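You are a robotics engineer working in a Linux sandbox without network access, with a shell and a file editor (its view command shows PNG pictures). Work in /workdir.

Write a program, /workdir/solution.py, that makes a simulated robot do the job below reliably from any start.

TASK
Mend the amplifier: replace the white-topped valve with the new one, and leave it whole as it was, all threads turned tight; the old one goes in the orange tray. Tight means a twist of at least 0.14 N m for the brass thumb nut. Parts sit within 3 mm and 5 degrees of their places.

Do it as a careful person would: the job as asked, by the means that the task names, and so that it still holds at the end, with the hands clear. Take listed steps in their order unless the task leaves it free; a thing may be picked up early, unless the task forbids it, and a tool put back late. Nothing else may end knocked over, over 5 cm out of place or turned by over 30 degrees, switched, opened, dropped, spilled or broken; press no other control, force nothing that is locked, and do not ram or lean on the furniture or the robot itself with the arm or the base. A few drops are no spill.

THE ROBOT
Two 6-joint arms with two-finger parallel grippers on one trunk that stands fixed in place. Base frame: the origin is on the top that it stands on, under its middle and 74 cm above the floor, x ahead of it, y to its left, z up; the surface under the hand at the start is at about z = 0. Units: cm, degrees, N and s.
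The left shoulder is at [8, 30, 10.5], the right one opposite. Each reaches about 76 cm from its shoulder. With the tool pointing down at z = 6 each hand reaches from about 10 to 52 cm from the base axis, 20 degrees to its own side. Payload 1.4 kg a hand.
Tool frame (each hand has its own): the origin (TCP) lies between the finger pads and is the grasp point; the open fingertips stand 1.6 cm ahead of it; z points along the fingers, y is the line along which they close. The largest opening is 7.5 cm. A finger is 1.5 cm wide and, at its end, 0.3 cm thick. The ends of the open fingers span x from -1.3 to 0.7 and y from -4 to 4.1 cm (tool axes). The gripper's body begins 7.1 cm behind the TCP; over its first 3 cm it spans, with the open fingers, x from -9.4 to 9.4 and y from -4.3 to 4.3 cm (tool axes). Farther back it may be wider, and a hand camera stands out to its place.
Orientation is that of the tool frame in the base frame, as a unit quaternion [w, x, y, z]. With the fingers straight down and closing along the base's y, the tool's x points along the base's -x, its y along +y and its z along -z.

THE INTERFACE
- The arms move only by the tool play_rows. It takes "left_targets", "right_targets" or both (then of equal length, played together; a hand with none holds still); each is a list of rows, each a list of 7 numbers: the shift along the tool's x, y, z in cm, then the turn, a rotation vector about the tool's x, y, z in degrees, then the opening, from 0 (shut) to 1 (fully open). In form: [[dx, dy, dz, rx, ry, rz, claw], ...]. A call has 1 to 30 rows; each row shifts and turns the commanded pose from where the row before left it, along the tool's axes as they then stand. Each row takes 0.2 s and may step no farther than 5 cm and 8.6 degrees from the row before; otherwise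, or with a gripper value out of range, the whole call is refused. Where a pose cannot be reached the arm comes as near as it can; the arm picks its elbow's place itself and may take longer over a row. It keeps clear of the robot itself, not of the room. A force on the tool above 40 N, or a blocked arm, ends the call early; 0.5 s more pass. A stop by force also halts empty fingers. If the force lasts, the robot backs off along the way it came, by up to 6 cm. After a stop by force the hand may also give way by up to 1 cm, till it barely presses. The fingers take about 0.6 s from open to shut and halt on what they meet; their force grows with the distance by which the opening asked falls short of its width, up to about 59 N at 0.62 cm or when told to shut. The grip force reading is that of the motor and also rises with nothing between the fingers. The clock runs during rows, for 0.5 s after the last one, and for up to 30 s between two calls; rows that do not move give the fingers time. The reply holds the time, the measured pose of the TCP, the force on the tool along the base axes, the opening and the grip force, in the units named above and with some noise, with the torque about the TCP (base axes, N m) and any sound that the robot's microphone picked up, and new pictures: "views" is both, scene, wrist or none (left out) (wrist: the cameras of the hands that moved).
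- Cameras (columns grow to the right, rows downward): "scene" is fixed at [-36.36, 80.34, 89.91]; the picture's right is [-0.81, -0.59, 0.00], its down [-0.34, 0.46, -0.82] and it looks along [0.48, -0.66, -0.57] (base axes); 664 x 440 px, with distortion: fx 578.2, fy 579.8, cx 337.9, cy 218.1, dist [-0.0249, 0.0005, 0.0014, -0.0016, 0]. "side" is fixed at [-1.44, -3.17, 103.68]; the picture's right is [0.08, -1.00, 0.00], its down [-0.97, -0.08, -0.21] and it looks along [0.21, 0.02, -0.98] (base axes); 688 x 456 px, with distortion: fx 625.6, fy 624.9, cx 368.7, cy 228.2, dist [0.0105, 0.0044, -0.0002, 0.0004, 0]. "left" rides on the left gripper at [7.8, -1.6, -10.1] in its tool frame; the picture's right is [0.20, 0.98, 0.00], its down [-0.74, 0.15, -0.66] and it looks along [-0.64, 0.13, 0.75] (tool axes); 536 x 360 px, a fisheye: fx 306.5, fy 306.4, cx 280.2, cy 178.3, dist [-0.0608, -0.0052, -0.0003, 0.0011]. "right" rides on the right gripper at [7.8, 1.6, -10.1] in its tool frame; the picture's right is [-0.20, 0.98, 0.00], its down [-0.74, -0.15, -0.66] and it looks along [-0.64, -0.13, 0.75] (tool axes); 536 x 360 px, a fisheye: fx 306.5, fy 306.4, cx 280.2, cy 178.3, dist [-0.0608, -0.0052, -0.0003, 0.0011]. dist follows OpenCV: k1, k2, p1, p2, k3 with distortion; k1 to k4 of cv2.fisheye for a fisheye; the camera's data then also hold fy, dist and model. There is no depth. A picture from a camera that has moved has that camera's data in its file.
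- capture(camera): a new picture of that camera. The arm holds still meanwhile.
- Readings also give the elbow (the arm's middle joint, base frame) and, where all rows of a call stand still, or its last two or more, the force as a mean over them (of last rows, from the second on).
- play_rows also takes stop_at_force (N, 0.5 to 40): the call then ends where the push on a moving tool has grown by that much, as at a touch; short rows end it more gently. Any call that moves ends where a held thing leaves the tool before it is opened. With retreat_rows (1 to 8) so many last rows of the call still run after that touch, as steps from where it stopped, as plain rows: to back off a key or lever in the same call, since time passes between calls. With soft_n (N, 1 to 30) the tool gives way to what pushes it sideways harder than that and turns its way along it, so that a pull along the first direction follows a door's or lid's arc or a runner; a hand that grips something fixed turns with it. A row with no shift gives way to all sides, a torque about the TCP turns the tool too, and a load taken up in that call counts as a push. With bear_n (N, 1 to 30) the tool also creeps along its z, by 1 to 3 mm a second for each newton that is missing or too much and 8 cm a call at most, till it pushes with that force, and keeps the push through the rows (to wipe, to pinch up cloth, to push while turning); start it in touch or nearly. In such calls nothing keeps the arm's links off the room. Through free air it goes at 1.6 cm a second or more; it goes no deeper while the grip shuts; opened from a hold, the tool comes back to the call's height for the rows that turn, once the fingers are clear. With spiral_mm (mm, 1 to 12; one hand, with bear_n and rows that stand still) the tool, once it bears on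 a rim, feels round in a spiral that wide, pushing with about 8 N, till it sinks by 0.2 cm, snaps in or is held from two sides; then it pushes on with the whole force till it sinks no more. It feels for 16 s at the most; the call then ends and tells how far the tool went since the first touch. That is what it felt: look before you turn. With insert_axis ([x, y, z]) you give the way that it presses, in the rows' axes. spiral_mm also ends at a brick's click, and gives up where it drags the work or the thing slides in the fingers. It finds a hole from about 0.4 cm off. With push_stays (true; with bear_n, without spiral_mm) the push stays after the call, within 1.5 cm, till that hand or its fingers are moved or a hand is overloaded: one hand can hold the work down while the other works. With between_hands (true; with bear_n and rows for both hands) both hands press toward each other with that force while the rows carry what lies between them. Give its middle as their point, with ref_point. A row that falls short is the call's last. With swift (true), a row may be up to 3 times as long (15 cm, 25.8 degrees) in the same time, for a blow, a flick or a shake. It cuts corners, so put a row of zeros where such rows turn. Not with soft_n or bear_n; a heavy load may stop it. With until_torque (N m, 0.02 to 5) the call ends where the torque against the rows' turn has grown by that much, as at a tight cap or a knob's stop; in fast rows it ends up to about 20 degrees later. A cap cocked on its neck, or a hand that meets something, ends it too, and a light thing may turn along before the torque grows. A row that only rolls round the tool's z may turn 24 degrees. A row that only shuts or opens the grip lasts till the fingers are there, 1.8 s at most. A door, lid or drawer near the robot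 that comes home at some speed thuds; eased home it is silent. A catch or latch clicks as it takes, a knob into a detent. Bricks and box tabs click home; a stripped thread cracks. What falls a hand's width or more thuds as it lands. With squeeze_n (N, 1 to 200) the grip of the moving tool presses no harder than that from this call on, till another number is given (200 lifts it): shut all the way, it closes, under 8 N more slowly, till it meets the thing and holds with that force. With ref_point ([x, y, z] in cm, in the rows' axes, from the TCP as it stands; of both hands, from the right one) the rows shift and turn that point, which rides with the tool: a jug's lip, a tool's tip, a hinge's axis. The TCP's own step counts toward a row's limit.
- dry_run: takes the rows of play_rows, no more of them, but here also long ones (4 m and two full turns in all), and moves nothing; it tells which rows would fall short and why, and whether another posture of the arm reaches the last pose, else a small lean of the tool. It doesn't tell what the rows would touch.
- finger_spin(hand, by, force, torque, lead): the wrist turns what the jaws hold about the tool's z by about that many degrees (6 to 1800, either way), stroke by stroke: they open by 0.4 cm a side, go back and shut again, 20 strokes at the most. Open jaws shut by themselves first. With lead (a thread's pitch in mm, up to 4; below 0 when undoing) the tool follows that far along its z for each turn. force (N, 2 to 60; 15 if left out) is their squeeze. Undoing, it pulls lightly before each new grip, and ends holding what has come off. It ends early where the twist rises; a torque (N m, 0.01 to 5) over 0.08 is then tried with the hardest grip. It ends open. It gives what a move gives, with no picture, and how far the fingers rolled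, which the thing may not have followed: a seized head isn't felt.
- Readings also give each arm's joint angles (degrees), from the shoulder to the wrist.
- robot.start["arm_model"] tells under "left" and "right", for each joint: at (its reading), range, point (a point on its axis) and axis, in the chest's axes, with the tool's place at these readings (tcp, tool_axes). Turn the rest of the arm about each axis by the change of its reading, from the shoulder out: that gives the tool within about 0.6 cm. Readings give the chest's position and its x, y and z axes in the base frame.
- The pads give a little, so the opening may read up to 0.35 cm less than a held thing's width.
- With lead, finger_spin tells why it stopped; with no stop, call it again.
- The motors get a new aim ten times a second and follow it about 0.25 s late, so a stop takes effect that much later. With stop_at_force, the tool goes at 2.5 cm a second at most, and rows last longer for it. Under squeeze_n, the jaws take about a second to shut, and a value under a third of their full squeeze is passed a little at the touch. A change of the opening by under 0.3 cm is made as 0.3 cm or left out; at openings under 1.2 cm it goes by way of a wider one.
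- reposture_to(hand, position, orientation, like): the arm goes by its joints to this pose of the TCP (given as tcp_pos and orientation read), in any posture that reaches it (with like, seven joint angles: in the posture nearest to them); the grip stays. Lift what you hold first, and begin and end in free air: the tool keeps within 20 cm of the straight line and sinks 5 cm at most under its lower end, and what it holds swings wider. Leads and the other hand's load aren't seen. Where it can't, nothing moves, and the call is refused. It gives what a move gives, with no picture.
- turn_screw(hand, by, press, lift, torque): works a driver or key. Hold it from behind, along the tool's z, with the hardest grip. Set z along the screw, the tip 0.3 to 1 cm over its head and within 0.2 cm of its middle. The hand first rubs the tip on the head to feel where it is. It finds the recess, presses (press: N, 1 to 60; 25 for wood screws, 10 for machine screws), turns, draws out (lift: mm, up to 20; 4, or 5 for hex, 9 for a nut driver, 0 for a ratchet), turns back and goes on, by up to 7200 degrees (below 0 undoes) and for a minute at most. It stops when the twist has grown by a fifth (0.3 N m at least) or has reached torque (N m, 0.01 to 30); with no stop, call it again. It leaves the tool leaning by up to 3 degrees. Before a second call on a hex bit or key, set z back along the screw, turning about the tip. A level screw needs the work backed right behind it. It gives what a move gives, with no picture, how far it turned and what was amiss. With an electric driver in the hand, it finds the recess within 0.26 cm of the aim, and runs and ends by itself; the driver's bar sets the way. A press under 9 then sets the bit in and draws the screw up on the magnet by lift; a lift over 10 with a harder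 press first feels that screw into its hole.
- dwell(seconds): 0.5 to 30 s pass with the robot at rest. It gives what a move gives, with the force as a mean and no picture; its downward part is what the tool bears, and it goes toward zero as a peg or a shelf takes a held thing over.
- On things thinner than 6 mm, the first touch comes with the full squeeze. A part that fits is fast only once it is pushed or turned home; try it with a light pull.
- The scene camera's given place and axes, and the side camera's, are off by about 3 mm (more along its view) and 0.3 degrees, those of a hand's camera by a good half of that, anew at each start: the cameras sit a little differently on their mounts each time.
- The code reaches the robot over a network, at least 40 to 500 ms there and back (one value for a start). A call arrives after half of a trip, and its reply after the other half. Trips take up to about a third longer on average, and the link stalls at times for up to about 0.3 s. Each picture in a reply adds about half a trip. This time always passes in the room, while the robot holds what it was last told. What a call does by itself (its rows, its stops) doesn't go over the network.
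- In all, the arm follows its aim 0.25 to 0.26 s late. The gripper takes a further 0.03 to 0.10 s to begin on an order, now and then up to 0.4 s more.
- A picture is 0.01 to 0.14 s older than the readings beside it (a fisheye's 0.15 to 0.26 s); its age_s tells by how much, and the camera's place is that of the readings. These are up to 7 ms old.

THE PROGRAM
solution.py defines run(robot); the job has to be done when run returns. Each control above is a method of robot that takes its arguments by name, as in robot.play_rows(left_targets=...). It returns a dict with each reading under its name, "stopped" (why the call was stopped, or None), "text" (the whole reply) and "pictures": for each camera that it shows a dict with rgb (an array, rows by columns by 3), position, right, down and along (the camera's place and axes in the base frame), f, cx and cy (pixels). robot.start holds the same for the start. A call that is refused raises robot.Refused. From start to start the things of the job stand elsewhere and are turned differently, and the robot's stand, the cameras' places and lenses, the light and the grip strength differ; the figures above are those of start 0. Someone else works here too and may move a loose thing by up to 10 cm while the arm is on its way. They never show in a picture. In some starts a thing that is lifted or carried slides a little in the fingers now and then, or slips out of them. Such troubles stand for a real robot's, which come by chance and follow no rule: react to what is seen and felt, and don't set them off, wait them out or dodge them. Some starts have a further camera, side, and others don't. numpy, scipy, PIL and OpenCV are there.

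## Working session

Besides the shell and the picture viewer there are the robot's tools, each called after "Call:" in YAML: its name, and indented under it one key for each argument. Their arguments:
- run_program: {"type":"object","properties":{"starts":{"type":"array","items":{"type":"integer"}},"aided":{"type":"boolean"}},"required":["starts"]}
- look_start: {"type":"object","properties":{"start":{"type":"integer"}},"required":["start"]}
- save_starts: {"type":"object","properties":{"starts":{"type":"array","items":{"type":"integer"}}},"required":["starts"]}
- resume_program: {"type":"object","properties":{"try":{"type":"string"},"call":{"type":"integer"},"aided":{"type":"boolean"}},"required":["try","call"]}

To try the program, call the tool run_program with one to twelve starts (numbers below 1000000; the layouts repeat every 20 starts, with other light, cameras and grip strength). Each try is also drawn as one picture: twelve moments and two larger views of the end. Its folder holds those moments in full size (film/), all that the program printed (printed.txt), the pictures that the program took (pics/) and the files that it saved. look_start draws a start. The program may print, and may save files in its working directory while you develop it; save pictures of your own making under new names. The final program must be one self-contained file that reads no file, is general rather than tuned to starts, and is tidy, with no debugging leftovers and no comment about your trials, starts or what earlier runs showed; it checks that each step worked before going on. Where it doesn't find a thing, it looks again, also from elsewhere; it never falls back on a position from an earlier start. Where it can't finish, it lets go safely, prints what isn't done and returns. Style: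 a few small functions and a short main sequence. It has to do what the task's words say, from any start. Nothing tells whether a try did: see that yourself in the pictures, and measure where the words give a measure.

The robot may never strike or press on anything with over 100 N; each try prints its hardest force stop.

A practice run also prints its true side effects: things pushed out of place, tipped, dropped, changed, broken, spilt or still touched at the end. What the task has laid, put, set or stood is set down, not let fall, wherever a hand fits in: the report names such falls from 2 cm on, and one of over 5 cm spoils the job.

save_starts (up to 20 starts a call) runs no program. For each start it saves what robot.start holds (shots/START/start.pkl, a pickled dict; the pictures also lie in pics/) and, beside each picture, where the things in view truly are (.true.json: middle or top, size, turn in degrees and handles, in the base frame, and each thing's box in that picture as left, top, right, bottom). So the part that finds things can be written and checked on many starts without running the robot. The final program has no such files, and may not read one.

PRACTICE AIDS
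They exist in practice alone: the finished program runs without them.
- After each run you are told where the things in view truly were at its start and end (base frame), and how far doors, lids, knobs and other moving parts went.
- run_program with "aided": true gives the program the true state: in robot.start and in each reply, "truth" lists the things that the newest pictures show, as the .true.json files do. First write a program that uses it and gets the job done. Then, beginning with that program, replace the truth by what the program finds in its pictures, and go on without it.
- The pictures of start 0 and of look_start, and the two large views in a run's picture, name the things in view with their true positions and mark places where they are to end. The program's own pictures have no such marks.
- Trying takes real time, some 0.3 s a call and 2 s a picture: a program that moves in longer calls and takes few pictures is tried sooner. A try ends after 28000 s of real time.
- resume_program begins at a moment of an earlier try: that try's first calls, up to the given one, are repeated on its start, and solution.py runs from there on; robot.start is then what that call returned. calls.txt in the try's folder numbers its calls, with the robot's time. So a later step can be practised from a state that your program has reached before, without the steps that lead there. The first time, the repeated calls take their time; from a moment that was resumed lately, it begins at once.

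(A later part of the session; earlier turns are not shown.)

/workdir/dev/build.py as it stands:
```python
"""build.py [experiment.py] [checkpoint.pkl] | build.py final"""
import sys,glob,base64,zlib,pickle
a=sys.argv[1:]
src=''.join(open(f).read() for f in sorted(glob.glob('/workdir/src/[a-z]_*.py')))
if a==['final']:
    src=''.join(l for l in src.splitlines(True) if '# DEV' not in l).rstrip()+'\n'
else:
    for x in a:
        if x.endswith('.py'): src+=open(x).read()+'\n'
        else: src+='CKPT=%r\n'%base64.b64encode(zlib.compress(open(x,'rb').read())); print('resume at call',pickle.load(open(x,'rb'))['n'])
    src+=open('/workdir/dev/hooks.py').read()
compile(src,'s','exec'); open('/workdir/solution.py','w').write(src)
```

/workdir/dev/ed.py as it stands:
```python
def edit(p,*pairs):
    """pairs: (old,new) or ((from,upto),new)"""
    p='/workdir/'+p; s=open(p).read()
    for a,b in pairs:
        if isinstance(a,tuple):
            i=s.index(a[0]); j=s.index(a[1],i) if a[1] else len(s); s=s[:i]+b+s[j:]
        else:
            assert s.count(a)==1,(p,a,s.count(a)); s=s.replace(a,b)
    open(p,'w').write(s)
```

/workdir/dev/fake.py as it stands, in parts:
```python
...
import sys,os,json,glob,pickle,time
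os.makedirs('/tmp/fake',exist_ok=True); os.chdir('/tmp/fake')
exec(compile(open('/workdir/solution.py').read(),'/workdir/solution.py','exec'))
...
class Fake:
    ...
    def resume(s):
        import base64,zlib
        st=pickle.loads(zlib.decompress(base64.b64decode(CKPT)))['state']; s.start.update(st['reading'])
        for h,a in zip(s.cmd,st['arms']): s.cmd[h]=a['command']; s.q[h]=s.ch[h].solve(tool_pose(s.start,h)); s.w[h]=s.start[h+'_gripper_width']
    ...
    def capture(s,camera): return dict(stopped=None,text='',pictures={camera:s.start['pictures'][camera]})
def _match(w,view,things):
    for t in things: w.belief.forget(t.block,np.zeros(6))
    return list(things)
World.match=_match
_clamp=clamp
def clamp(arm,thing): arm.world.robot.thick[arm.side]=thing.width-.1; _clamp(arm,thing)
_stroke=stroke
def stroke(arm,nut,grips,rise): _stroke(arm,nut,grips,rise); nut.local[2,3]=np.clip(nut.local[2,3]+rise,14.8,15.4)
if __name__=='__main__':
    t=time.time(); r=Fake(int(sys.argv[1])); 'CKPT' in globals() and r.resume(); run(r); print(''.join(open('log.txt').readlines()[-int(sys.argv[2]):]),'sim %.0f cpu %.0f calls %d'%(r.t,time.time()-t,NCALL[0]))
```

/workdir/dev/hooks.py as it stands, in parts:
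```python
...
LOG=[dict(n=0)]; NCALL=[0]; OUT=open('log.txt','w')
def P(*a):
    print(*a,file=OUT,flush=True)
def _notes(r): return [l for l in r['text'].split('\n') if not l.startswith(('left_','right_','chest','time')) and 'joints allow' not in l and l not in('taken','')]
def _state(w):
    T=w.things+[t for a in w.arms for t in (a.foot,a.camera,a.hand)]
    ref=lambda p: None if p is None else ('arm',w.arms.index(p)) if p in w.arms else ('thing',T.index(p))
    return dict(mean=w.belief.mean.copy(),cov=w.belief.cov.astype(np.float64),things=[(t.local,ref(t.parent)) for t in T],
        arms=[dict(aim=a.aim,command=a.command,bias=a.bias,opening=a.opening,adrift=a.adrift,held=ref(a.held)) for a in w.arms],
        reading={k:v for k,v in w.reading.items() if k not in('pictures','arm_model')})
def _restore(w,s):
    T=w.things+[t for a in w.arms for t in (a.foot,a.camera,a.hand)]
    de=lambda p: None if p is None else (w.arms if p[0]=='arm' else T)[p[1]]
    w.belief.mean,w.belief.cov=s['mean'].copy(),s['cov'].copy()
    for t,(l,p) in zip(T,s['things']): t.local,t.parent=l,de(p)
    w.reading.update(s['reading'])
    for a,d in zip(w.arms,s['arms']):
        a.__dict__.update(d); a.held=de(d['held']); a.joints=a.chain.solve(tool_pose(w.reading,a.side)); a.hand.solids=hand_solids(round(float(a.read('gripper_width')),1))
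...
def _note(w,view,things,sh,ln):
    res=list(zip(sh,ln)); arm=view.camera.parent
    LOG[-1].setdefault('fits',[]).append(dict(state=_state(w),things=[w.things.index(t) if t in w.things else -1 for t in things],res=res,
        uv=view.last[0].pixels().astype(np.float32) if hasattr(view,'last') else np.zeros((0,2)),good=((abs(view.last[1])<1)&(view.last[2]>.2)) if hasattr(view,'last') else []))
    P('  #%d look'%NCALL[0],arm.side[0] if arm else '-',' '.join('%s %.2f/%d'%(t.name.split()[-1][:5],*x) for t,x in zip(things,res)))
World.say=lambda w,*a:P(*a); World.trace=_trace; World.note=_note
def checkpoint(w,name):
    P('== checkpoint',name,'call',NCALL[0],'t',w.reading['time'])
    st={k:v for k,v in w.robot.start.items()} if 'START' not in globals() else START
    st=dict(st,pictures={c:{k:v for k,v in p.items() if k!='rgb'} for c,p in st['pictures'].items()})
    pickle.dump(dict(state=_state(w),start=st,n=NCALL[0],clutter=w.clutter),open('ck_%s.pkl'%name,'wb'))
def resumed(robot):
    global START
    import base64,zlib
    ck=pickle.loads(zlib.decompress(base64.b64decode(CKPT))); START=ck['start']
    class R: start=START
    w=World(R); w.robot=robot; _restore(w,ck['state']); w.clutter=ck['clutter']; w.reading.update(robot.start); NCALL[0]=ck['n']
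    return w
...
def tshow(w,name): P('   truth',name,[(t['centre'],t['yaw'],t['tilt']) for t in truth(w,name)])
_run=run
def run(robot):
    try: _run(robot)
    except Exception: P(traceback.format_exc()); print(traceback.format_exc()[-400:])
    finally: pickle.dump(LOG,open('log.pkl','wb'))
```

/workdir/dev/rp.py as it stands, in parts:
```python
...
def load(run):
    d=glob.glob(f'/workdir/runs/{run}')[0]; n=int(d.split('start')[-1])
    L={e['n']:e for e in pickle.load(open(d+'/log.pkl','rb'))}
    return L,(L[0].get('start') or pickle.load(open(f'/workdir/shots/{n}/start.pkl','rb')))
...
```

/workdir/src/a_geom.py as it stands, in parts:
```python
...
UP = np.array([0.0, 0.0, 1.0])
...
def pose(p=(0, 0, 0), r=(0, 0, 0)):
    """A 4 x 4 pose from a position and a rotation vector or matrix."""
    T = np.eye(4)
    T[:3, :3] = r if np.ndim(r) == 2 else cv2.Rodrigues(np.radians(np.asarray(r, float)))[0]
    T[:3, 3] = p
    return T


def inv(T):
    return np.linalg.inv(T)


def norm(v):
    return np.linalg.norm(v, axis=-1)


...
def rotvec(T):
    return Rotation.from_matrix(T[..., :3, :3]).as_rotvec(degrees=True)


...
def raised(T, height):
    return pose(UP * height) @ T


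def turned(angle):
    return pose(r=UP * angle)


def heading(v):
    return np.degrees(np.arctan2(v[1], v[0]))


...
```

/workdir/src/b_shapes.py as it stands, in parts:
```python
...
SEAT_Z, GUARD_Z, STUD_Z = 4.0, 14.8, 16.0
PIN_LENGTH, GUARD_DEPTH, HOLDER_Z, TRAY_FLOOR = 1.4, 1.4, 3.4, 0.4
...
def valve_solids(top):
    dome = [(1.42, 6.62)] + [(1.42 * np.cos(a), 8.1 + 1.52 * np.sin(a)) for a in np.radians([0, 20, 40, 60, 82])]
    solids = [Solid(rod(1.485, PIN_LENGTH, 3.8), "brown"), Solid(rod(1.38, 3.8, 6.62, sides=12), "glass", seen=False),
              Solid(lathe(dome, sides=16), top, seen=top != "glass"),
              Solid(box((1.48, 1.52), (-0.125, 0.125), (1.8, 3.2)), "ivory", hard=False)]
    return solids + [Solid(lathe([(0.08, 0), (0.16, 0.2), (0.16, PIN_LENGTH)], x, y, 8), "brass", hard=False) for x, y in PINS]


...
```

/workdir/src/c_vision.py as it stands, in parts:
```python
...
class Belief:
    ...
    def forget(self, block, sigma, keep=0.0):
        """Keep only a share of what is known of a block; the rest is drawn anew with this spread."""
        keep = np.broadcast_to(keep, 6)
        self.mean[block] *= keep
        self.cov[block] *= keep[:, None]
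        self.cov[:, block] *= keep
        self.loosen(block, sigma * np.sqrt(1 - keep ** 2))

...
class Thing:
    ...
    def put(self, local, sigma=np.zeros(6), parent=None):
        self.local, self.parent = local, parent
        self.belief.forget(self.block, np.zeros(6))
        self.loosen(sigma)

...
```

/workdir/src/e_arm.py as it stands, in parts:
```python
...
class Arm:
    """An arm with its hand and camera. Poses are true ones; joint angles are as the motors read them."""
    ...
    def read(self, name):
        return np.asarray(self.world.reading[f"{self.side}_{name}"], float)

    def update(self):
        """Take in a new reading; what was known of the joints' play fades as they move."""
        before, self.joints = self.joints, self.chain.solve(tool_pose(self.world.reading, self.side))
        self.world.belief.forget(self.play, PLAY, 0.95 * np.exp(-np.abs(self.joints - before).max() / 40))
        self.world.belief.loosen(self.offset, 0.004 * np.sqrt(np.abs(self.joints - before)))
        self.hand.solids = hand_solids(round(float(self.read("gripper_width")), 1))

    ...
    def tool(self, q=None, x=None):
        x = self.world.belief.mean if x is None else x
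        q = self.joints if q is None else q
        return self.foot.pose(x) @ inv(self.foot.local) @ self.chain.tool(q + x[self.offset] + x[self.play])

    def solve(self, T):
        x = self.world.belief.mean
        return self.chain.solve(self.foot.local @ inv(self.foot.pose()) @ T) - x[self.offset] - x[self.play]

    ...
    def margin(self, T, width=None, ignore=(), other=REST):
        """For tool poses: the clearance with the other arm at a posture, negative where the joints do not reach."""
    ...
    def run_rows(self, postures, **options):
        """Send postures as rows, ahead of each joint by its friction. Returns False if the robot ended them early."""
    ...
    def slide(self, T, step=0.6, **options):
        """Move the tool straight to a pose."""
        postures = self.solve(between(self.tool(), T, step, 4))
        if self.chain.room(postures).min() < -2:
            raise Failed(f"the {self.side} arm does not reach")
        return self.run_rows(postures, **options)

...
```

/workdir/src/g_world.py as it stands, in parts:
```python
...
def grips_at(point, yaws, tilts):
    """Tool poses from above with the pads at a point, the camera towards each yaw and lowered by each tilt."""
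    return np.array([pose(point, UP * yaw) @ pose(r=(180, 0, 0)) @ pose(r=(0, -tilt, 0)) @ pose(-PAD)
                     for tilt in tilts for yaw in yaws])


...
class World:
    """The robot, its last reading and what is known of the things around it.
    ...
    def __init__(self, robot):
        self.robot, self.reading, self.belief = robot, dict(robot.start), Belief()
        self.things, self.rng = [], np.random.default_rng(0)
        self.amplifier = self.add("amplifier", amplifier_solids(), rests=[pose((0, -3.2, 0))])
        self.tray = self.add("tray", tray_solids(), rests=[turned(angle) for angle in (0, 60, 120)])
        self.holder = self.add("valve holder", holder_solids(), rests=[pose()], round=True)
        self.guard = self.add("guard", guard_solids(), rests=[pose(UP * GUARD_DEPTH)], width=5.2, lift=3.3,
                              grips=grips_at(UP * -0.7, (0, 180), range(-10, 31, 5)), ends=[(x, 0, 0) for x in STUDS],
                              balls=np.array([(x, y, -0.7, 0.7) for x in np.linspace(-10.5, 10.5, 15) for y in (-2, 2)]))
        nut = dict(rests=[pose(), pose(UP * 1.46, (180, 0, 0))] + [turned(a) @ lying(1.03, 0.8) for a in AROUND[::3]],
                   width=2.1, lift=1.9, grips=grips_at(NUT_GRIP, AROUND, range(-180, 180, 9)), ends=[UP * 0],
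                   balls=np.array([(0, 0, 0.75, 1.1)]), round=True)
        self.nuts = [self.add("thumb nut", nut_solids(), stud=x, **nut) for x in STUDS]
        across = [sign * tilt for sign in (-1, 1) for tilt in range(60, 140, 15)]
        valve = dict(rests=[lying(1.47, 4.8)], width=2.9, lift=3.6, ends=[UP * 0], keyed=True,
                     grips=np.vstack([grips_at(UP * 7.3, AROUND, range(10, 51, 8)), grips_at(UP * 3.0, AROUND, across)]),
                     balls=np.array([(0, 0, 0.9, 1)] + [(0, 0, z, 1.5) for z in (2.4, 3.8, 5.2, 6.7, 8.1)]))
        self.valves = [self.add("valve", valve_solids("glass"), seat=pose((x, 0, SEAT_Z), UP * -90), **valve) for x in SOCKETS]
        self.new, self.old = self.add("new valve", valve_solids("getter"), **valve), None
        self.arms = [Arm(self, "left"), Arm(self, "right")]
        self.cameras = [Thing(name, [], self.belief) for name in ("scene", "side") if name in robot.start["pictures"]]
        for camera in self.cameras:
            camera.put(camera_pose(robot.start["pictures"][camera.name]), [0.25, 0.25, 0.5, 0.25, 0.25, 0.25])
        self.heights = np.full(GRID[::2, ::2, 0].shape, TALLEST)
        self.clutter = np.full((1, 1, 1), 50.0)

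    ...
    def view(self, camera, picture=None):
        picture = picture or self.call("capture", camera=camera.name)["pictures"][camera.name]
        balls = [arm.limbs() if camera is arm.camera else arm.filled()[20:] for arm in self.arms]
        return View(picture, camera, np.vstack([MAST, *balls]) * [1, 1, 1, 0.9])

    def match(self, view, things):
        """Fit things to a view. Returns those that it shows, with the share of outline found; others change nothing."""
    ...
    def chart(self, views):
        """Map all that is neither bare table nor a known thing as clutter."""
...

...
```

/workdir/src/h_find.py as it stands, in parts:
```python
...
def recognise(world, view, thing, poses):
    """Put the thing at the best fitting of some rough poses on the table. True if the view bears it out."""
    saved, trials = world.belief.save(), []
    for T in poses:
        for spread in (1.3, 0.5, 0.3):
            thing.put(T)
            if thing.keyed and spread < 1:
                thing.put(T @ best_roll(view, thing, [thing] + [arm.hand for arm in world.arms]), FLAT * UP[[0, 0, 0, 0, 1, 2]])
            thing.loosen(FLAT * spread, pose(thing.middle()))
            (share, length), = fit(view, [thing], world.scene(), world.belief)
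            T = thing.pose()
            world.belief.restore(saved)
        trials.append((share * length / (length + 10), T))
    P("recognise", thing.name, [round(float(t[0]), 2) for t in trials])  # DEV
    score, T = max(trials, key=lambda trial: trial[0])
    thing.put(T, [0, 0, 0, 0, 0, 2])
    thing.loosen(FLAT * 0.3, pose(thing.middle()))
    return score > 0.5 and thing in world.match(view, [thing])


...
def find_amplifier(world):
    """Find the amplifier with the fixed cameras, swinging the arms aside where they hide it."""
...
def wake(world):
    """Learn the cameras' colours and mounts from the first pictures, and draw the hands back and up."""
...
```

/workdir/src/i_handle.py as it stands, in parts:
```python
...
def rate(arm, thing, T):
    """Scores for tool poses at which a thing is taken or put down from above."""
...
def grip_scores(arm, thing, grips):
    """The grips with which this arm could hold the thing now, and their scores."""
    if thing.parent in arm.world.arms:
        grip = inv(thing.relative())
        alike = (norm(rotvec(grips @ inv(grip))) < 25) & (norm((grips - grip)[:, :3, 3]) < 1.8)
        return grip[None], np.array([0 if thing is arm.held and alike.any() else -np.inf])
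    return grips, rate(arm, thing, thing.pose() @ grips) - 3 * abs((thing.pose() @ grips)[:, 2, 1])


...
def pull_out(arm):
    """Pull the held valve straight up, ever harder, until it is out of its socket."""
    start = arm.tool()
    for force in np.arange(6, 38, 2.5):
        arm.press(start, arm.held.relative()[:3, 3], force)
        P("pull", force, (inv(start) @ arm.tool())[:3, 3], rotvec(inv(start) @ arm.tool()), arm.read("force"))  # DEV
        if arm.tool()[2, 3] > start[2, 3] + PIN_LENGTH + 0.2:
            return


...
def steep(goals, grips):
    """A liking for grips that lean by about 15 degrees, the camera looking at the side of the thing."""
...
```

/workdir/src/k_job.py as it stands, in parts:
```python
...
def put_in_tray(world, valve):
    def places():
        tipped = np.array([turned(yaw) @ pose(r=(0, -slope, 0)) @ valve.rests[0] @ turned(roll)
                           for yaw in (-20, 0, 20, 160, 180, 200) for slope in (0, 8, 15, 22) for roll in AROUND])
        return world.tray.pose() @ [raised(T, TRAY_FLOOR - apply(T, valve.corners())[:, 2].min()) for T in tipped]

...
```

```bash
cd /workdir/dev; python3 - <<'E'
from ed import edit
s=open('hooks.py').read().replace("T=w.things+[t for a in w.arms for t in (a.foot,a.camera,a.hand)]","T=w.things+[t for a in w.arms for t in (a.foot,a.camera,a.hand)]+w.cameras"); open('hooks.py','w').write(s)
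edit('dev/hooks.py',
("    return dict(mean=","    return dict(heights=w.heights.astype(np.int8),casts=[t.cast for t in T],old=ref(w.old),mean="),
("    w.reading.update(s['reading'])\n","""    w.reading.update(s['reading']); w.heights=s['heights'].astype(int); w.old=de(s['old'])
    for t,c in zip(T,s['casts']): t.cast=c
    for v in w.valves*bool(w.old): v.solids=valve_solids('white' if v is w.old else 'getter')
"""),
(",clutter=w.clutter)",")"),("w.clutter=ck['clutter'];","w.chart([]);"),
("    try: _run(robot)\n","    LOG[0]['start']=robot.start\n    try: _run(robot)\n"),
("    print(*a,file=OUT,flush=True)\n","    print(*a,file=OUT,flush=True)\n    if a[0]=='MISHAP': print('#%d'%NCALL[0],a[1])\n"),
("arm.side[0] if arm else '-'","view.camera.name[:2]"),
("cov=w.belief.cov.astype(np.float64)","cov=w.belief.cov.astype(np.float32)"),
("s['cov'].copy()","s['cov'].astype(float)+1e-6*np.eye(len(s['cov']))"))
edit('dev/fake.py',(('def _match',None),'''def _match(w,view,things):
    for t in things: w.belief.forget(t.block,np.zeros(6))
    return {t:.9 for t in things}
World.match=_match
NAMES={'amplifier':'valve amplifier','tray':'orange tray','valve holder':'valve holder','new valve':'valve'}
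def candidates(views,thing):
    g=[t for t in TRUTH if t['name']==NAMES[thing.name] and (t['name']!='valve' or t['centre'][2]<3)]
    if not g: h=[t for t in TRUTH if t['name']=='valve holder'][0]['centre']; g=[dict(centre=(h[0],h[1]+44),yaw=20)]
    g=g[0]; return [pose([*g['centre'][:2],0],UP*(g['yaw']+90*(thing.name=='new valve')))]
def recognise(w,view,thing,poses): thing.put(poses[0]@turned(thing.keyed*np.random.uniform(0,360))); return True
def carve(heights,view):
    g=GRID[::2,::2]; H=np.zeros_like(heights); h=[t for t in TRUTH if t['name']=='valve holder'][0]['centre']
    H[(g[...,1]<h[1]-21)|(g[...,0]>h[0]+25)]=28
    for t in TRUTH:
        if 'leaflet' in t['name'] or 'micro' in t['name'] or 'foam' in t['name']:
            d=g-t['centre']
            if 'leaflet' in t['name']: H=np.maximum(H,((abs(d[...,1])<20)*np.clip((d[...,0]+7)*3.3,0,28)).astype(int))
            else: H[norm(d[...,:2])<3]=8
    for y in (-30,30): H[(abs(g[...,0]-6)<5)&(abs(g[...,1]-y)<10)]=4
    H[norm(g)<6]=12
    return H
def pick_out_old_valve(w): w.old=w.valves[1]
def check_places(w,s): pass
_clamp=clamp
def clamp(arm,thing,*a): arm.world.robot.thick[arm.side]=thing.width-.1; _clamp(arm,thing,*a)
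_stroke=stroke
def stroke(arm,nut,grips,way,s): _stroke(arm,nut,grips,way,s); nut.local=nut.local.copy(); nut.local[2,3]=np.clip(nut.local[2,3]+way*.3,14.8,15.4)
_tight=is_tight
def is_tight(a,n): _tight(a,n); return True
if __name__=='__main__':
    np.random.seed(int(sys.argv[1])); t=time.time(); r=Fake(int(sys.argv[1])); TRUTH=r.start['truth']; 'CKPT' in globals() and r.resume(); run(r); print(''.join(open('log.txt').readlines()[-int(sys.argv[2]):]),'sim %.0f cpu %.0f calls %d'%(r.t,time.time()-t,NCALL[0]))
'''),
("os.makedirs('/tmp/fake',exist_ok=True); os.chdir('/tmp/fake')","D='/tmp/fake/'+sys.argv[1]; os.makedirs(D,exist_ok=True); os.chdir(D)"))
E
python3 build.py; python3 - <<'E'
import json,glob
for f in glob.glob('/workdir/shots/13/pics/*.true.json'):
    j=json.load(open(f))
    for t in (j if isinstance(j,list) else j['things']):
        if 'leafl' in t['name'] or t['name']=='valve': print(t)
E
OMP_NUM_THREADS=1 timeout 500 python3 fake.py 0 15 | cut -c1-220
```

```text
{'name': 'valve', 'centre': [27.4, 0.7, 8.8], 'size': [3.0, 3.0, 9.6], 'yaw': -79.0, 'tilt': 0, 'foot_top_z': [4.0, 13.6], 'box': [364, 260, 376, 288]}
{'name': 'valve', 'centre': [46.7, -7.9, 1.5], 'size': [3.0, 3.0, 9.6], 'yaw': 26.0, 'tilt': 91, 'foot_top_z': [-0.3, 3.3], 'box': [331, 229, 349, 256]}
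{'name': 'valve', 'centre': [29.3, -9.1, 8.8], 'size': [3.0, 3.0, 9.6], 'yaw': -79.0, 'tilt': 0, 'foot_top_z': [4.0, 13.6], 'box': [384, 237, 395, 264]}
{'name': 'valve', 'centre': [27.4, 0.7, 8.8], 'size': [3.0, 3.0, 9.6], 'yaw': -79.0, 'tilt': 0, 'foot_top_z': [4.0, 13.6], 'box': [316, 300, 335, 344]}
{'name': 'valve', 'centre': [46.7, -7.9, 1.5], 'size': [3.0, 3.0, 9.6], 'yaw': 26.0, 'tilt': 91, 'foot_top_z': [-0.3, 3.3], 'box': [264, 249, 291, 290]}
{'name': 'valve', 'centre': [29.3, -9.1, 8.8], 'size': [3.0, 3.0, 9.6], 'yaw': -79.0, 'tilt': 0, 'foot_top_z': [4.0, 13.6], 'box': [347, 259, 363, 302]}
{'name': 'valve', 'centre': [27.4, 0.7, 8.8], 'size': [3.0, 3.0, 9.6], 'yaw': -79.0, 'tilt': 0, 'foot_top_z': [4.0, 13.6]}
{'name': 'valve', 'centre': [46.7, -7.9, 1.5], 'size': [3.0, 3.0, 9.6], 'yaw': 26.0, 'tilt': 91, 'foot_top_z': [-0.3, 3.3], 'box': [464, 65, 547, 148]}
{'name': 'valve', 'centre': [29.3, -9.1, 8.8], 'size': [3.0, 3.0, 9.6], 'yaw': -79.0, 'tilt': 0, 'foot_top_z': [4.0, 13.6], 'box': [494, -84, 547, -28]}
{'name': 'valve', 'centre': [27.4, 0.7, 8.8], 'size': [3.0, 3.0, 9.6], 'yaw': -79.0, 'tilt': 0, 'foot_top_z': [4.0, 13.6]}
{'name': 'valve', 'centre': [46.7, -7.9, 1.5], 'size': [3.0, 3.0, 9.6], 'yaw': 26.0, 'tilt': 91, 'foot_top_z': [-0.3, 3.3], 'box': [-37, 102, -5, 148]}
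{'name': 'valve', 'centre': [29.3, -9.1, 8.8], 'size': [3.0, 3.0, 9.6], 'yaw': -79.0, 'tilt': 0, 'foot_top_z': [4.0, 13.6]}
#149 no way to bring the guard to its place
#151 no way to bring the guard to its place
#151 no way to bring the guard to its place
#151 no way to bring the guard to its place
#151 no way to bring the guard to its place
#151 no way to bring the guard to its place
The amplifier is not mended; stopped at take off: no way to bring the guard to its place.
handover -inf []
MISHAP no way to bring the guard to its place [('take_off', 1498), ('park', 1331), ('bring', 1300)]
===== take_off 3 t 270.4 call 151
direct guard -inf left [0.02 0.   0.32] tilt 10 [ 43.41 -33.89   1.4 ] lean 0
handover -inf []
MISHAP no way to bring the guard to its place [('take_off', 1498), ('park', 1331), ('bring', 1300)]
===== take_off 4 t 270.4 call 151
direct guard -inf left [0.02 0.   0.32] tilt 10 [11.56 15.34  1.4 ] lean 0
handover -inf []
MISHAP no way to bring the guard to its place [('take_off', 1498), ('park', 1331), ('bring', 1300)]
===== take_off 5 t 270.4 call 151
direct guard -inf left [0.02 0.   0.32] tilt 10 [ 25.72 -30.15   1.4 ] lean 0
handover -inf []
MISHAP no way to bring the guard to its place [('take_off', 1498), ('park', 1331), ('bring', 1300)]
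===== withdraw 0 t 270.4 call 151
 sim 270 cpu 5 calls 151
```

```bash
cd /workdir/dev; cat > t4.py <<'E'
import sys; sys.argv=['x','99']
exec(open('/workdir/dev/fake.py').read().split("if __name__")[0])
for n in range(20):
    r=Fake(n); TRUTH=r.start['truth']; w=World(r); A=w.amplifier; A.put(candidates([],A)[0]@A.rests[0]); w.guard.put(pose(UP*GUARD_Z),parent=A)
    for v in w.valves: v.put(v.seat,parent=A)
    w.chart([0]); g=w.guard; G=grips_at(UP*-.7,[180],range(0,36,5)); T=g.pose()@G
    print(n,A.pose()[:2,3],round(heading(A.pose()[:3,0])),*[(a.side[0],np.minimum(a.margin(T,6.6,[g]),9).round(1),a.margin(raised(T,3.3),6.6,[g]).round(1)) for a in w.arms if a is max(w.arms,key=lambda a:np.minimum(a.margin(T,6.6,[g]),a.margin(raised(T,3.3),6.6,[g])).max())])
E
python3 t4.py | sed 's/array//g'
```

```text
0 [20.01 -0.68] -94 ('l', ([0.2, 2.2, 2.2, 2.2, 2.1, 2.1, 2.1, 2.1]), ([-4.4, -1.3,  1.8,  4.2,  4.2,  4.1,  4.1,  4.1]))
1 [19.12  3.  ] -64 ('l', ([1.6, 2.2, 2.2, 2.2, 2.1, 2.1, 2.1, 2.1]), ([-2.7,  0.4,  3.3,  4.2,  4.2,  4.1,  4.1,  4.1]))
2 [14.02 -5.99] -83 ('l', ([-2.6,  1.5,  2.2,  2.2,  2.1,  2.1,  2.1,  2.1]), ([-8.2, -3.4,  0.9,  4.2,  4.2,  4.1,  4.1,  4.1]))
3 [13.05  4.54] -80 ('l', ([2.2, 2.2, 2.2, 2.2, 2.1, 2.1, 2.1, 2.1]), ([-1.6,  1.1,  3.6,  4.2,  4.2,  4.1,  4.1,  4.1]))
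4 [14.52 -6.59] -83 ('l', ([-3.3,  1. ,  2.2,  2.2,  2.1,  2.1,  2.1,  2.1]), ([-9.6, -4.1,  0.4,  4.2,  4.2,  4.1,  4.1,  4.1]))
5 [22.82 -6.33] -84 ('l', ([-6.9, -1.6,  2.2,  2.2,  2.1,  2.1,  2.1,  2.1]), ([-50.2,  -8.7,  -2.4,   2.3,   4.2,   4.1,   4.1,   4.1]))
6 [14.71  3.32] -85 ('l', ([2.2, 2.2, 2.2, 2.2, 2.1, 2.1, 2.1, 2.1]), ([-1.9,  0.8,  3.4,  4.2,  4.2,  4.1,  4.1,  4.1]))
7 [22.87 -3.33] -102 ('l', ([-2.3,  1. ,  2.2,  2.2,  2.1,  2.1,  2.1,  2.1]), ([-7.7, -4. , -0.8,  2.4,  4.2,  4.1,  4.1,  4.1]))
8 [12.11 -2.68] -85 ('l', ([0.2, 2.2, 2.2, 2.2, 2.1, 2.1, 2.1, 2.1]), ([-4.4, -1. ,  2.5,  4.2,  4.2,  4.1,  4.1,  4.1]))
9 [14.5   5.43] -76 ('l', ([2.2, 2.2, 2.2, 2.2, 2.1, 2.1, 2.1, 2.1]), ([-1.5,  1.1,  3.6,  4.2,  4.2,  4.1,  4.1,  4.1]))
10 [13.31  3.18] -95 ('l', ([2.2, 2.2, 2.2, 2.2, 2.1, 2.1, 2.1, 2.1]), ([-1.8,  0.8,  3.3,  4.2,  4.2,  4.1,  4.1,  4.1]))
11 [24.63  8.42] -142 ('l', ([ 2.2,  2.2,  2.2,  1.7,  1.1,  0.3, -0.9, -2.1]), ([-1.3, -1.5, -1.9, -2.4, -3. , -3.8, -4.8, -5.9]))
12 [19.65  6.85] -67 ('l', ([2.2, 2.2, 2.2, 2.2, 2.1, 2.1, 2.1, 2.1]), ([-1.7,  1. ,  3.6,  4.2,  4.2,  4.1,  4.1,  4.1]))
13 [28.36 -4.21] -79 ('l', ([-9.6, -2.7,  2.1,  2.2,  2.1,  2.1,  2.1,  2.1]), ([-50.2, -50.2,  -3.7,   1.4,   4.2,   4.1,   4.1,   4.1]))
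14 [19.61  5.48] -95 ('l', ([2.2, 2.2, 2.2, 2.2, 2.1, 2.1, 2.1, 2.1]), ([-1.8,  0.6,  2.7,  4.2,  4.2,  4.1,  4.1,  4.1]))
15 [16.5   0.63] -76 ('l', ([1.2, 2.2, 2.2, 2.2, 2.1, 2.1, 2.1, 2.1]), ([-3.1, -0.1,  3.1,  4.2,  4.2,  4.1,  4.1,  4.1]))
16 [24.5  -0.46] -89 ('l', ([-1.2,  2.1,  2.2,  2.2,  2.1,  2.1,  2.1,  2.1]), ([-6. , -2.5,  0.9,  3.9,  4.2,  4.1,  4.1,  4.1]))
17 [24.52 -0.77] -96 ('l', ([-1.2,  1.9,  2.2,  2.2,  2.1,  2.1,  2.1,  2.1]), ([-6. , -2.8,  0.4,  3.3,  4.2,  4.1,  4.1,  4.1]))
18 [23.75 -0.95] -63 ('l', ([-1.5,  2.2,  2.2,  2.2,  2.1,  2.1,  2.1,  2.1]), ([-6.5, -2.4,  1.6,  4.2,  4.2,  4.1,  4.1,  4.1]))
19 [19.81 -5.49] -129 ('l', ([-1.9, -0. ,  2. ,  2.2,  2.1,  2.1,  2.1,  2.1]), ([-7.1, -4.8, -2.8, -0.9,  1.1,  2.8,  4.1,  4.1]))
```

```bash
cd /workdir/dev; grep -v "^stroke" /tmp/fake/0/log.txt | head -20 | cut -c1-200; cat > t5.py <<'E'
import sys; sys.argv=['x','99']
exec(open('/workdir/dev/fake.py').read().split("if __name__")[0])
r=Fake(11); TRUTH=r.start['truth']; w=World(r); A=w.amplifier; A.put(candidates([],A)[0]@A.rests[0]); w.guard.put(pose(UP*GUARD_Z),parent=A)
for v in w.valves: v.put(v.seat,parent=A)
w.chart([0]); g=w.guard
for a in w.arms:
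  for yaw in (0,180):
    for x in (-4,0,4):
      G=grips_at((x,0,-.7),[yaw],range(-20,36,10)); T=g.pose()@G
      print(a.side,yaw,x,a.margin(T,6.6,[g]).round(1),a.margin(raised(T,2),6.6,[g]).round(1),a.solve(raised(T,3))[3])
E
python3 t5.py
```

```text
===== look_round 0 t 9.6 call 4
===== take_off 0 t 94.6 call 43
direct thumb nut 4.46 left [-0.21 -0.36  1.88] tilt 13 [39.62 -1.94  0.  ] lean 0
===== take_off 0 t 178.3 call 95
direct thumb nut 4.65 right [ 0.42 -0.    1.88] tilt 13 [ 38.61 -12.93   0.  ] lean 0
===== take_off 0 t 264.6 call 149
direct guard -inf left [0.02 0.   0.32] tilt 10 [ 41.96 -35.03   1.4 ] lean 0
handover -inf []
MISHAP no way to bring the guard to its place [('take_off', 1498), ('park', 1331), ('bring', 1300)]
===== take_off 1 t 264.6 call 149
direct guard -inf left [0.02 0.   0.32] tilt 10 [ 42.31 -27.92   1.4 ] lean 0
handover -inf []
MISHAP no way to bring the guard to its place [('take_off', 1498), ('park', 1331), ('bring', 1300)]
===== take_off 2 t 270.4 call 151
direct guard -inf left [0.02 0.   0.32] tilt 10 [ 29.75 -36.6    1.4 ] lean 0
handover -inf []
MISHAP no way to bring the guard to its place [('take_off', 1498), ('park', 1331), ('bring', 1300)]
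===== take_off 3 t 270.4 call 151
direct guard -inf left [0.02 0.   0.32] tilt 10 [ 43.41 -33.89   1.4 ] lean 0
handover -inf []
left 0 -4 [-0.2  1.5  2.2  2.3  2.3  2.2] [-2.5 -1.   0.3  1.   1.3  0.9] [39.21  5.12 85.41 87.23 99.75 77.01]
left 0 0 [1.5 2.2 2.2 2.2 2.1 0.9] [-1.  -0.2  0.4  0.4 -0.4 -1.7] [47.05  4.14 86.46 88.52 99.96 84.97]
left 0 4 [ 2.3  2.3  2.2  2.   0.6 -1.6] [ 0.6  0.8  0.5 -0.5 -1.9 -3.9] [55.09  4.4  86.18 89.96 99.98 93.13]
left 180 -4 [ 2.3  2.3  2.2  1.5 -0.6 -3.1] [ 1.6  1.3  0.5 -1.1 -2.9 -5.4] [ 43.38   5.28  85.23  91.    80.11 -98.75]
left 180 0 [ 2.1  2.2  2.2  2.2  1.1 -0.9] [-0.   0.6  0.5 -0.3 -1.5 -3.2] [ 51.37   4.17  86.44  89.5   80.   -90.65]
left 180 4 [1.  2.1 2.2 2.3 2.3 1.6] [-1.5 -0.4  0.4  0.6  0.2 -0.9] [ 59.38   4.29  86.31  88.1   80.08 -82.51]
right 0 -4 [-50.2 -50.2 -50.2 -50.2   2.3   2.2] [-50.2 -50.2 -50.2 -50.2   2.    3.3] [61.44   nan   nan   nan 93.96 23.12]
right 0 0 [-50.2 -50.2 -50.2  -0.3   2.1   2.1] [-50.2 -50.2 -50.2  -4.5   3.2   3.1] [ 63.52  50.21  16.83 103.93  94.29  25.19]
right 0 4 [-50.2 -50.2  -4.8   2.2   2.2   2.2] [-50.2 -50.2  -9.    0.5   3.2   3.2] [65.99 30.77 51.37 89.02 94.68 27.63]
right 180 -4 [-17.4 -17.9 -18.6 -50.2 -50.2 -50.2] [-17.4 -17.9 -18.6 -50.2 -50.2 -50.2] [  62.5      nan     nan     nan   85.87 -155.83]
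right 180 0 [-15.8 -16.4 -17.3 -18.5 -50.2 -50.2] [-15.8 -16.4 -17.3 -18.5 -50.2 -50.2] [  64.78     nan     nan     nan   85.51 -153.57]
right 180 4 [-13.8 -14.6 -15.8 -17.2 -18.8 -50.2] [-13.8 -14.6 -15.8 -17.2 -19.3 -50.2] [  67.48   32.08   49.28  107.37   85.1  -150.89]
```

```bash
cd /workdir/dev; python3 - <<'E'
from ed import edit
edit('src/g_world.py',("grips_at(UP * -0.7, (0, 180), range(-10, 31, 5))","grips_at(UP * -0.42, (0, 180), range(-10, 31, 5))"))
edit('dev/fake.py',("    for y in (-30,30): H","    d=g-h-[20,23,0]; H=np.maximum(H,((abs(d[...,1])<20)*np.clip((d[...,0]+8)*3.3,0,28)).astype(int))\n    for y in (-30,30): H"))
E
python3 build.py; OMP_NUM_THREADS=1 timeout 500 python3 fake.py 0 1 | cut -c1-220;  grep -v "^stroke\|twist\|misfit" /tmp/fake/0/log.txt | cut -c1-200 | tail -50
```

```text
#221 the new valve does not sit in its place
#247 the new valve does not sit in its place
#273 the new valve does not sit in its place
#299 the new valve does not sit in its place
#325 the new valve does not sit in its place
#351 the new valve does not sit in its place
The amplifier is not mended; stopped at plug in: the new valve does not sit in its place.
===== withdraw 0 t 532.1 call 351
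 sim 538 cpu 12 calls 353
direct guard 3.56 right [ 0.45 -0.    0.49] tilt 15 [37.07  1.13  1.4 ] lean 0
===== pick_out_old_valve 0 t 290.1 call 165
===== put_in_tray 0 t 290.1 call 165
direct valve -2.96 left [-0.   -0.82  7.91] tilt 42 [30.99 15.3   1.26] lean 68
pull 6.0 [-3.18  0.85 -0.74] [-1.75 -6.43  3.  ] [-0.3  0.1  0. ]
direct valve -2.32 left [-0.   -0.82  7.91] tilt 42 [30.99 15.3   1.26] lean 68
===== plug_in 0 t 321.7 call 185
direct new valve -inf left [ 0.26 -0.26  8.25] tilt 10 [20.01 -0.68  4.  ] lean 0
handover -3.7646482413305002 ('right', 'tilt 90 cam -1.0', array([39.12, 11.29, 25.36]), array([-0.48,  0.83,  0.27]), 'tilt 16 yaw -0')
direct new valve -inf left [ 0.7  -0.71  2.8 ] tilt 90 [20.01 -0.68  4.  ] lean 0
handover -2.95539857353846 ('right', 'tilt 90 cam -1.0', array([41.22,  5.1 , 16.16]), array([-0.69,  0.38,  0.61]), 'tilt 10 yaw -45')
direct new valve -1.95 left [ 0.26 -0.26  8.25] tilt 10 [20.01 -0.68  4.  ] lean 0
 lowered new valve 0 [0.3]
MISHAP the new valve does not sit in its place [('plug_in', 1546), ('leave_seated', 1378)]
===== plug_in 1 t 374.7 call 221
direct new valve -3.41 right [0.33 0.33 8.21] tilt 16 [20.01 -0.68  4.  ] lean 0
pull 6.0 [-1.36  0.55 -1.02] [-1.65 -3.53  0.42] [ 0.   0.4 -1.2]
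pull 8.5 [-1.9   0.81 -1.49] [-2.48 -4.94  0.58] [ 0.   0.4 -1.2]
direct new valve -1.77 right [0.33 0.33 8.19] tilt 16 [20.01 -0.68  4.  ] lean 0
 lowered new valve 0 [0.3]
MISHAP the new valve does not sit in its place [('plug_in', 1546), ('leave_seated', 1378)]
===== plug_in 2 t 406.1 call 247
direct new valve -3.91 left [ 0.33 -0.33  8.21] tilt 16 [20.01 -0.68  4.  ] lean 0
pull 6.0 [-1.49 -0.57 -1.09] [ 1.63 -3.86 -0.27] [-0.3  0.1  0. ]
pull 8.5 [-2.1  -0.8  -1.58] [ 2.31 -5.47 -0.37] [-0.3  0.1  0. ]
direct new valve -1.77 left [ 0.33 -0.33  8.19] tilt 16 [20.01 -0.68  4.  ] lean 0
 lowered new valve 0 [0.3]
MISHAP the new valve does not sit in its place [('plug_in', 1546), ('leave_seated', 1378)]
===== plug_in 3 t 437.5 call 273
direct new valve -3.80 right [0.33 0.33 8.21] tilt 16 [20.01 -0.68  4.  ] lean 0
pull 6.0 [-1.41  0.7  -1.05] [-2.03 -3.59  0.41] [ 0.   0.4 -1.2]
pull 8.5 [-1.98  0.98 -1.52] [-2.88 -5.08  0.58] [ 0.   0.4 -1.2]
direct new valve -1.77 right [0.33 0.33 8.21] tilt 16 [20.01 -0.68  4.  ] lean 0
 lowered new valve 0 [0.3]
MISHAP the new valve does not sit in its place [('plug_in', 1546), ('leave_seated', 1378)]
===== plug_in 4 t 469.1 call 299
direct new valve -3.91 left [ 0.33 -0.33  8.21] tilt 16 [20.01 -0.68  4.  ] lean 0
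pull 6.0 [-1.49 -0.57 -1.09] [ 1.63 -3.86 -0.27] [-0.3  0.1  0. ]
pull 8.5 [-2.1  -0.8  -1.58] [ 2.31 -5.47 -0.37] [-0.3  0.1  0. ]
direct new valve -1.77 left [ 0.33 -0.33  8.19] tilt 16 [20.01 -0.68  4.  ] lean 0
 lowered new valve 0 [0.3]
MISHAP the new valve does not sit in its place [('plug_in', 1546), ('leave_seated', 1378)]
===== plug_in 5 t 500.5 call 325
direct new valve -3.80 right [0.33 0.33 8.21] tilt 16 [20.01 -0.68  4.  ] lean 0
pull 6.0 [-1.41  0.7  -1.05] [-2.03 -3.59  0.41] [ 0.   0.4 -1.2]
pull 8.5 [-1.98  0.98 -1.52] [-2.88 -5.08  0.58] [ 0.   0.4 -1.2]
direct new valve -1.77 right [0.33 0.33 8.21] tilt 16 [20.01 -0.68  4.  ] lean 0
 lowered new valve 0 [0.3]
MISHAP the new valve does not sit in its place [('plug_in', 1546), ('leave_seated', 1378)]
===== withdraw 0 t 532.1 call 351
```

```bash
cd /workdir/dev; python3 - <<'E'
from ed import edit
edit('src/i_handle.py',
('''    return grips, rate(arm, thing, thing.pose() @ grips) - 3 * abs((thing.pose() @ grips)[:, 2, 1])
''','''    scores = rate(arm, thing, thing.pose() @ grips) - 3 * abs((thing.pose() @ grips)[:, 2, 1])
    return grips, np.where(grips[:, 2, 2] < -0.85, scores + steep(None, grips), -np.inf) if thing.parent else scores
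'''),
(('    for force in np.arange(6, 38','def pick'),'''    for height in np.arange(0.8, 7, 0.4):
        arm.run_rows(arm.solve(np.array([raised(start, height - 0.2), raised(start, height)])))
        P("pull %.1f" % height, arm.tool()[:3, 3] - start[:3, 3], rotvec(inv(start) @ arm.tool()), arm.read("force"))  # DEV
        arm.world.view(arm.camera), tshow(arm.world, "valve amplifier")  # DEV
        if arm.tool()[2, 3] > start[2, 3] + PIN_LENGTH:
            return


'''))
edit('src/k_job.py',("(0, 8, 15, 22)","(0, 10, 20, 28)"))
edit('dev/fake.py',("_tight=is_tight","Arm.press=lambda a,T,p,f:a.slide(T)\n_tight=is_tight"))
E
python3 build.py; cat > fakeall.sh <<'E'
cd /workdir/dev; export OMP_NUM_THREADS=1 OPENBLAS_NUM_THREADS=1
echo ${@:-$(seq 0 19)} | tr ' ' '\n' | xargs -P2 -I{} sh -c 'echo "{}: $(timeout 280 python3 fake.py {} 1 2>&1 | grep -v withdraw | cut -c1-90 | tail -4 | sed "s/The new valve is in.*/OK/" | tr "\n" " ")"'
E
bash fakeall.sh
```

```text
0: OK  sim 541 cpu 11 calls 348 
1: OK  sim 533 cpu 12 calls 349 
2: OK  sim 540 cpu 11 calls 351 
3: OK  sim 535 cpu 12 calls 350 
4: OK  sim 523 cpu 13 calls 347 
5: OK  sim 542 cpu 13 calls 350 
7: OK  sim 545 cpu 11 calls 350 
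6: OK  sim 543 cpu 18 calls 352 
8: OK  sim 528 cpu 14 calls 348 
9: OK  sim 546 cpu 20 calls 353 
10: OK  sim 544 cpu 13 calls 352 
11: OK  sim 551 cpu 12 calls 352 
13: OK  sim 540 cpu 11 calls 352 
14: OK  sim 529 cpu 12 calls 348 
12: #189 no way to bring the new valve to its place #189 no way to bring the new valve to its place The amplifier is not mended; stopped at plug in: no way to bring the new valve to its plac  sim 296 cpu 55 calls 189 
15: OK  sim 575 cpu 43 calls 367 
16: OK  sim 583 cpu 38 calls 365 
17: OK  sim 546 cpu 18 calls 352 
18: OK  sim 540 cpu 12 calls 352 
19: OK  sim 527 cpu 14 calls 351 
```

```bash
cd /workdir/dev; cat > t6.py <<'E'
import sys; A=sys.argv[1:]; sys.argv=['x','9'+A[0]]
exec(open('/workdir/dev/fake.py').read().split("def _match")[0])
Arm.travel=lambda *a:None; Arm.slide=lambda *a:None
for n in range(int(A[0]),int(A[1])):
    r=Fake(n); w=World(r); wake(w); t=time.time()
    try: find_amplifier(w)
    except Failed as e: print(n,e); continue
    g=[t for t in r.start['truth'] if t['name']=='valve amplifier'][0]; E=inv(pose([*g['centre'][:2],0],UP*g['yaw'])@pose((0,-3.2,0)))@w.amplifier.pose()
    print(n,E[:2,3],'%.1f'%heading(E[:3,0]),[l.split()[-1] for l in open('log.txt') if l.startswith('recog')][-1],end=' | ')
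E
export OMP_NUM_THREADS=1; (python3 t6.py 0 20 > /tmp/a.txt 2>&1 &  python3 t6.py 20 40 > /tmp/b.txt 2>&1; wait); cat /tmp/a.txt /tmp/b.txt; cat /tmp/fake/90/log.txt /tmp/fake/920/log.txt | grep recog | awk '{printf $3}'
```

```text
0 [-0.24  0.31] -0.4 [0.53] | 1 the amplifier is nowhere to be seen
2 [-0.08  0.16] 0.3 [0.51] | 3 [ 0.15 -0.84] 0.3 [0.53] | 4 [ 0.04 -0.15] -0.4 [0.51] | 5 the amplifier is nowhere to be seen
6 [-0.49  0.06] -0.7 [0.51] | 7 [0.6  0.45] 0.4 [0.56] | 8 [-0.09 -0.03] 0.3 [0.5] | 9 [-0.33 -0.15] 0.5 [0.52] | 10 the amplifier is nowhere to be seen
11 the amplifier is nowhere to be seen
12 [-0.27 -0.1 ] 0.3 [0.51] | 13 the amplifier is nowhere to be seen
14 [-0.33 -0.04] -0.3 [0.56] | 15 [-0.1   0.07] -0.2 [0.52] | 16 [-0.16  0.09] 0.2 [0.56] | 17 [0.17 0.19] -0.2 [0.52] | 18 the amplifier is nowhere to be seen
19 the amplifier is nowhere to be seen
20 [-0.11  0.65] 0.1 [0.58] | 21 the amplifier is nowhere to be seen
22 the amplifier is nowhere to be seen
23 the amplifier is nowhere to be seen
24 [0.03 0.12] -0.2 [0.51] | 25 [0.09 0.22] -0.3 [0.56] | 26 the amplifier is nowhere to be seen
27 [ 0.59 -0.19] 0.7 [0.56] | 28 [-0.26 -0.21] 0.3 [0.56] | 29 [-0.25 -0.23] 0.7 [0.53] | 30 the amplifier is nowhere to be seen
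31 the amplifier is nowhere to be seen
32 [0.14 0.02] 0.4 [0.52] | 33 the amplifier is nowhere to be seen
34 [ 0.63 -0.22] -0.2 [0.51] | 35 [-0.18  0.25] -0.4 [0.53] | 36 [0.   0.14] 0.0 [0.58] | 37 [-0.08 -0.09] -0.2 [0.51] | 38 the amplifier is nowhere to be seen
39 the amplifier is nowhere to be seen
[0.53][0.47][0.45][0.17][0.12][0.13][0.21][0.08][0.12][0.47][0.45][0.17][0.12][0.13][0.21][0.08][0.12][0.47][0.45][0.17][0.12][0.13][0.21][0.08][0.12][0.51][0.53][0.49][0.51][0.41][0.45][0.13][0.17][0.08][0.1][0.14][0.07][0.41][0.45][0.13][0.17][0.08][0.1][0.14][0.07][0.41][0.45][0.13][0.17][0.08][0.1][0.14][0.07][0.51][0.56][0.5][0.4][0.52][0.47][0.46][0.11][0.13][0.16][0.11][0.11][0.15][0.47][0.46][0.11][0.13][0.16][0.11][0.11][0.15][0.47][0.46][0.11][0.13][0.16][0.11][0.11][0.15][0.46][0.43][0.1][0.2][0.06][0.07][0.1][0.2][0.46][0.43][0.1][0.2][0.06][0.07][0.1][0.2][0.46][0.43][0.1][0.2][0.06][0.07][0.1][0.2][0.42][0.51][0.46][0.49][0.15][0.14][0.12][0.17][0.13][0.17][0.46][0.49][0.15][0.14][0.12][0.17][0.13][0.17][0.46][0.49][0.15][0.14][0.12][0.17][0.13][0.17][0.56][0.52][0.37][0.56][0.52][0.48][0.47][0.13][0.19][0.14][0.48][0.13][0.17][0.48][0.47][0.13][0.19][0.14][0.48][0.13][0.17][0.48][0.47][0.13][0.19][0.14][0.48][0.13][0.17][0.48][0.35][0.13][0.1][0.12][0.09][0.1][0.19][0.48][0.35][0.13][0.1][0.12][0.09][0.1][0.19][0.48][0.35][0.13][0.1][0.12][0.09][0.1][0.19][0.58][0.18][0.16][0.21][0.19][0.47][0.46][0.11][0.11][0.18][0.16][0.21][0.19][0.47][0.46][0.11][0.11][0.18][0.16][0.21][0.19][0.47][0.46][0.11][0.11][0.49][0.43][0.15][0.1][0.12][0.15][0.18][0.1][0.49][0.43][0.15][0.1][0.12][0.15][0.18][0.1][0.49][0.43][0.15][0.1][0.12][0.15][0.18][0.1][0.49][0.49][0.11][0.1][0.12][0.11][0.09][0.16][0.49][0.49][0.11][0.1][0.12][0.11][0.09][0.16][0.49][0.49][0.11][0.1][0.12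][0.11][0.09][0.16][0.48][0.51][0.47][0.56][0.48][0.45][0.14][0.09][0.2][0.08][0.12][0.11][0.48][0.45][0.14][0.09][0.2][0.08][0.12][0.11][0.48][0.45][0.14][0.09][0.2][0.08][0.12][0.11][0.56][0.48][0.56][0.43][0.53][0.47][0.35][0.12][0.13][0.18][0.12][0.15][0.08][0.47][0.35][0.12][0.13][0.18][0.12][0.15][0.08][0.47][0.35][0.12][0.13][0.18][0.12][0.15][0.08][0.48][0.49][0.22][0.15][0.14][0.15][0.17][0.16][0.48][0.49][0.22][0.15][0.14][0.15][0.17][0.16][0.48][0.49][0.22][0.15][0.14][0.15][0.17][0.16][0.52][0.47][0.44][0.13][0.1][0.19][0.09][0.12][0.1][0.47][0.44][0.13][0.1][0.19][0.09][0.12][0.1][0.47][0.44][0.13][0.1][0.19][0.09][0.12][0.1][0.51][0.47][0.53][0.36][0.58][0.44][0.51][0.49][0.46][0.11][0.48][0.09][0.16][0.11][0.1][0.49][0.46][0.11][0.48][0.09][0.16][0.11][0.1][0.49][0.46][0.11][0.48][0.09][0.16][0.11][0.1][0.49][0.45][0.27][0.18][0.13][0.1][0.1][0.13][0.49][0.45][0.27][0.18][0.13][0.1][0.1][0.13][0.49][0.45][0.27][0.18][0.13][0.1][0.1][0.13]
```

```bash
cd /workdir/dev; python3 - <<'E'
from ed import edit
edit('src/h_find.py',('''    return score > 0.5 and thing in world.match(view, [thing])
''','''    if score < (0.33 if thing is world.amplifier else 0.48):
        return False
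    world.match(view, [thing])
    return True
'''))
E
python3 build.py; bash fakeall.sh 0
```

```text
0: OK  sim 541 cpu 13 calls 348 
```

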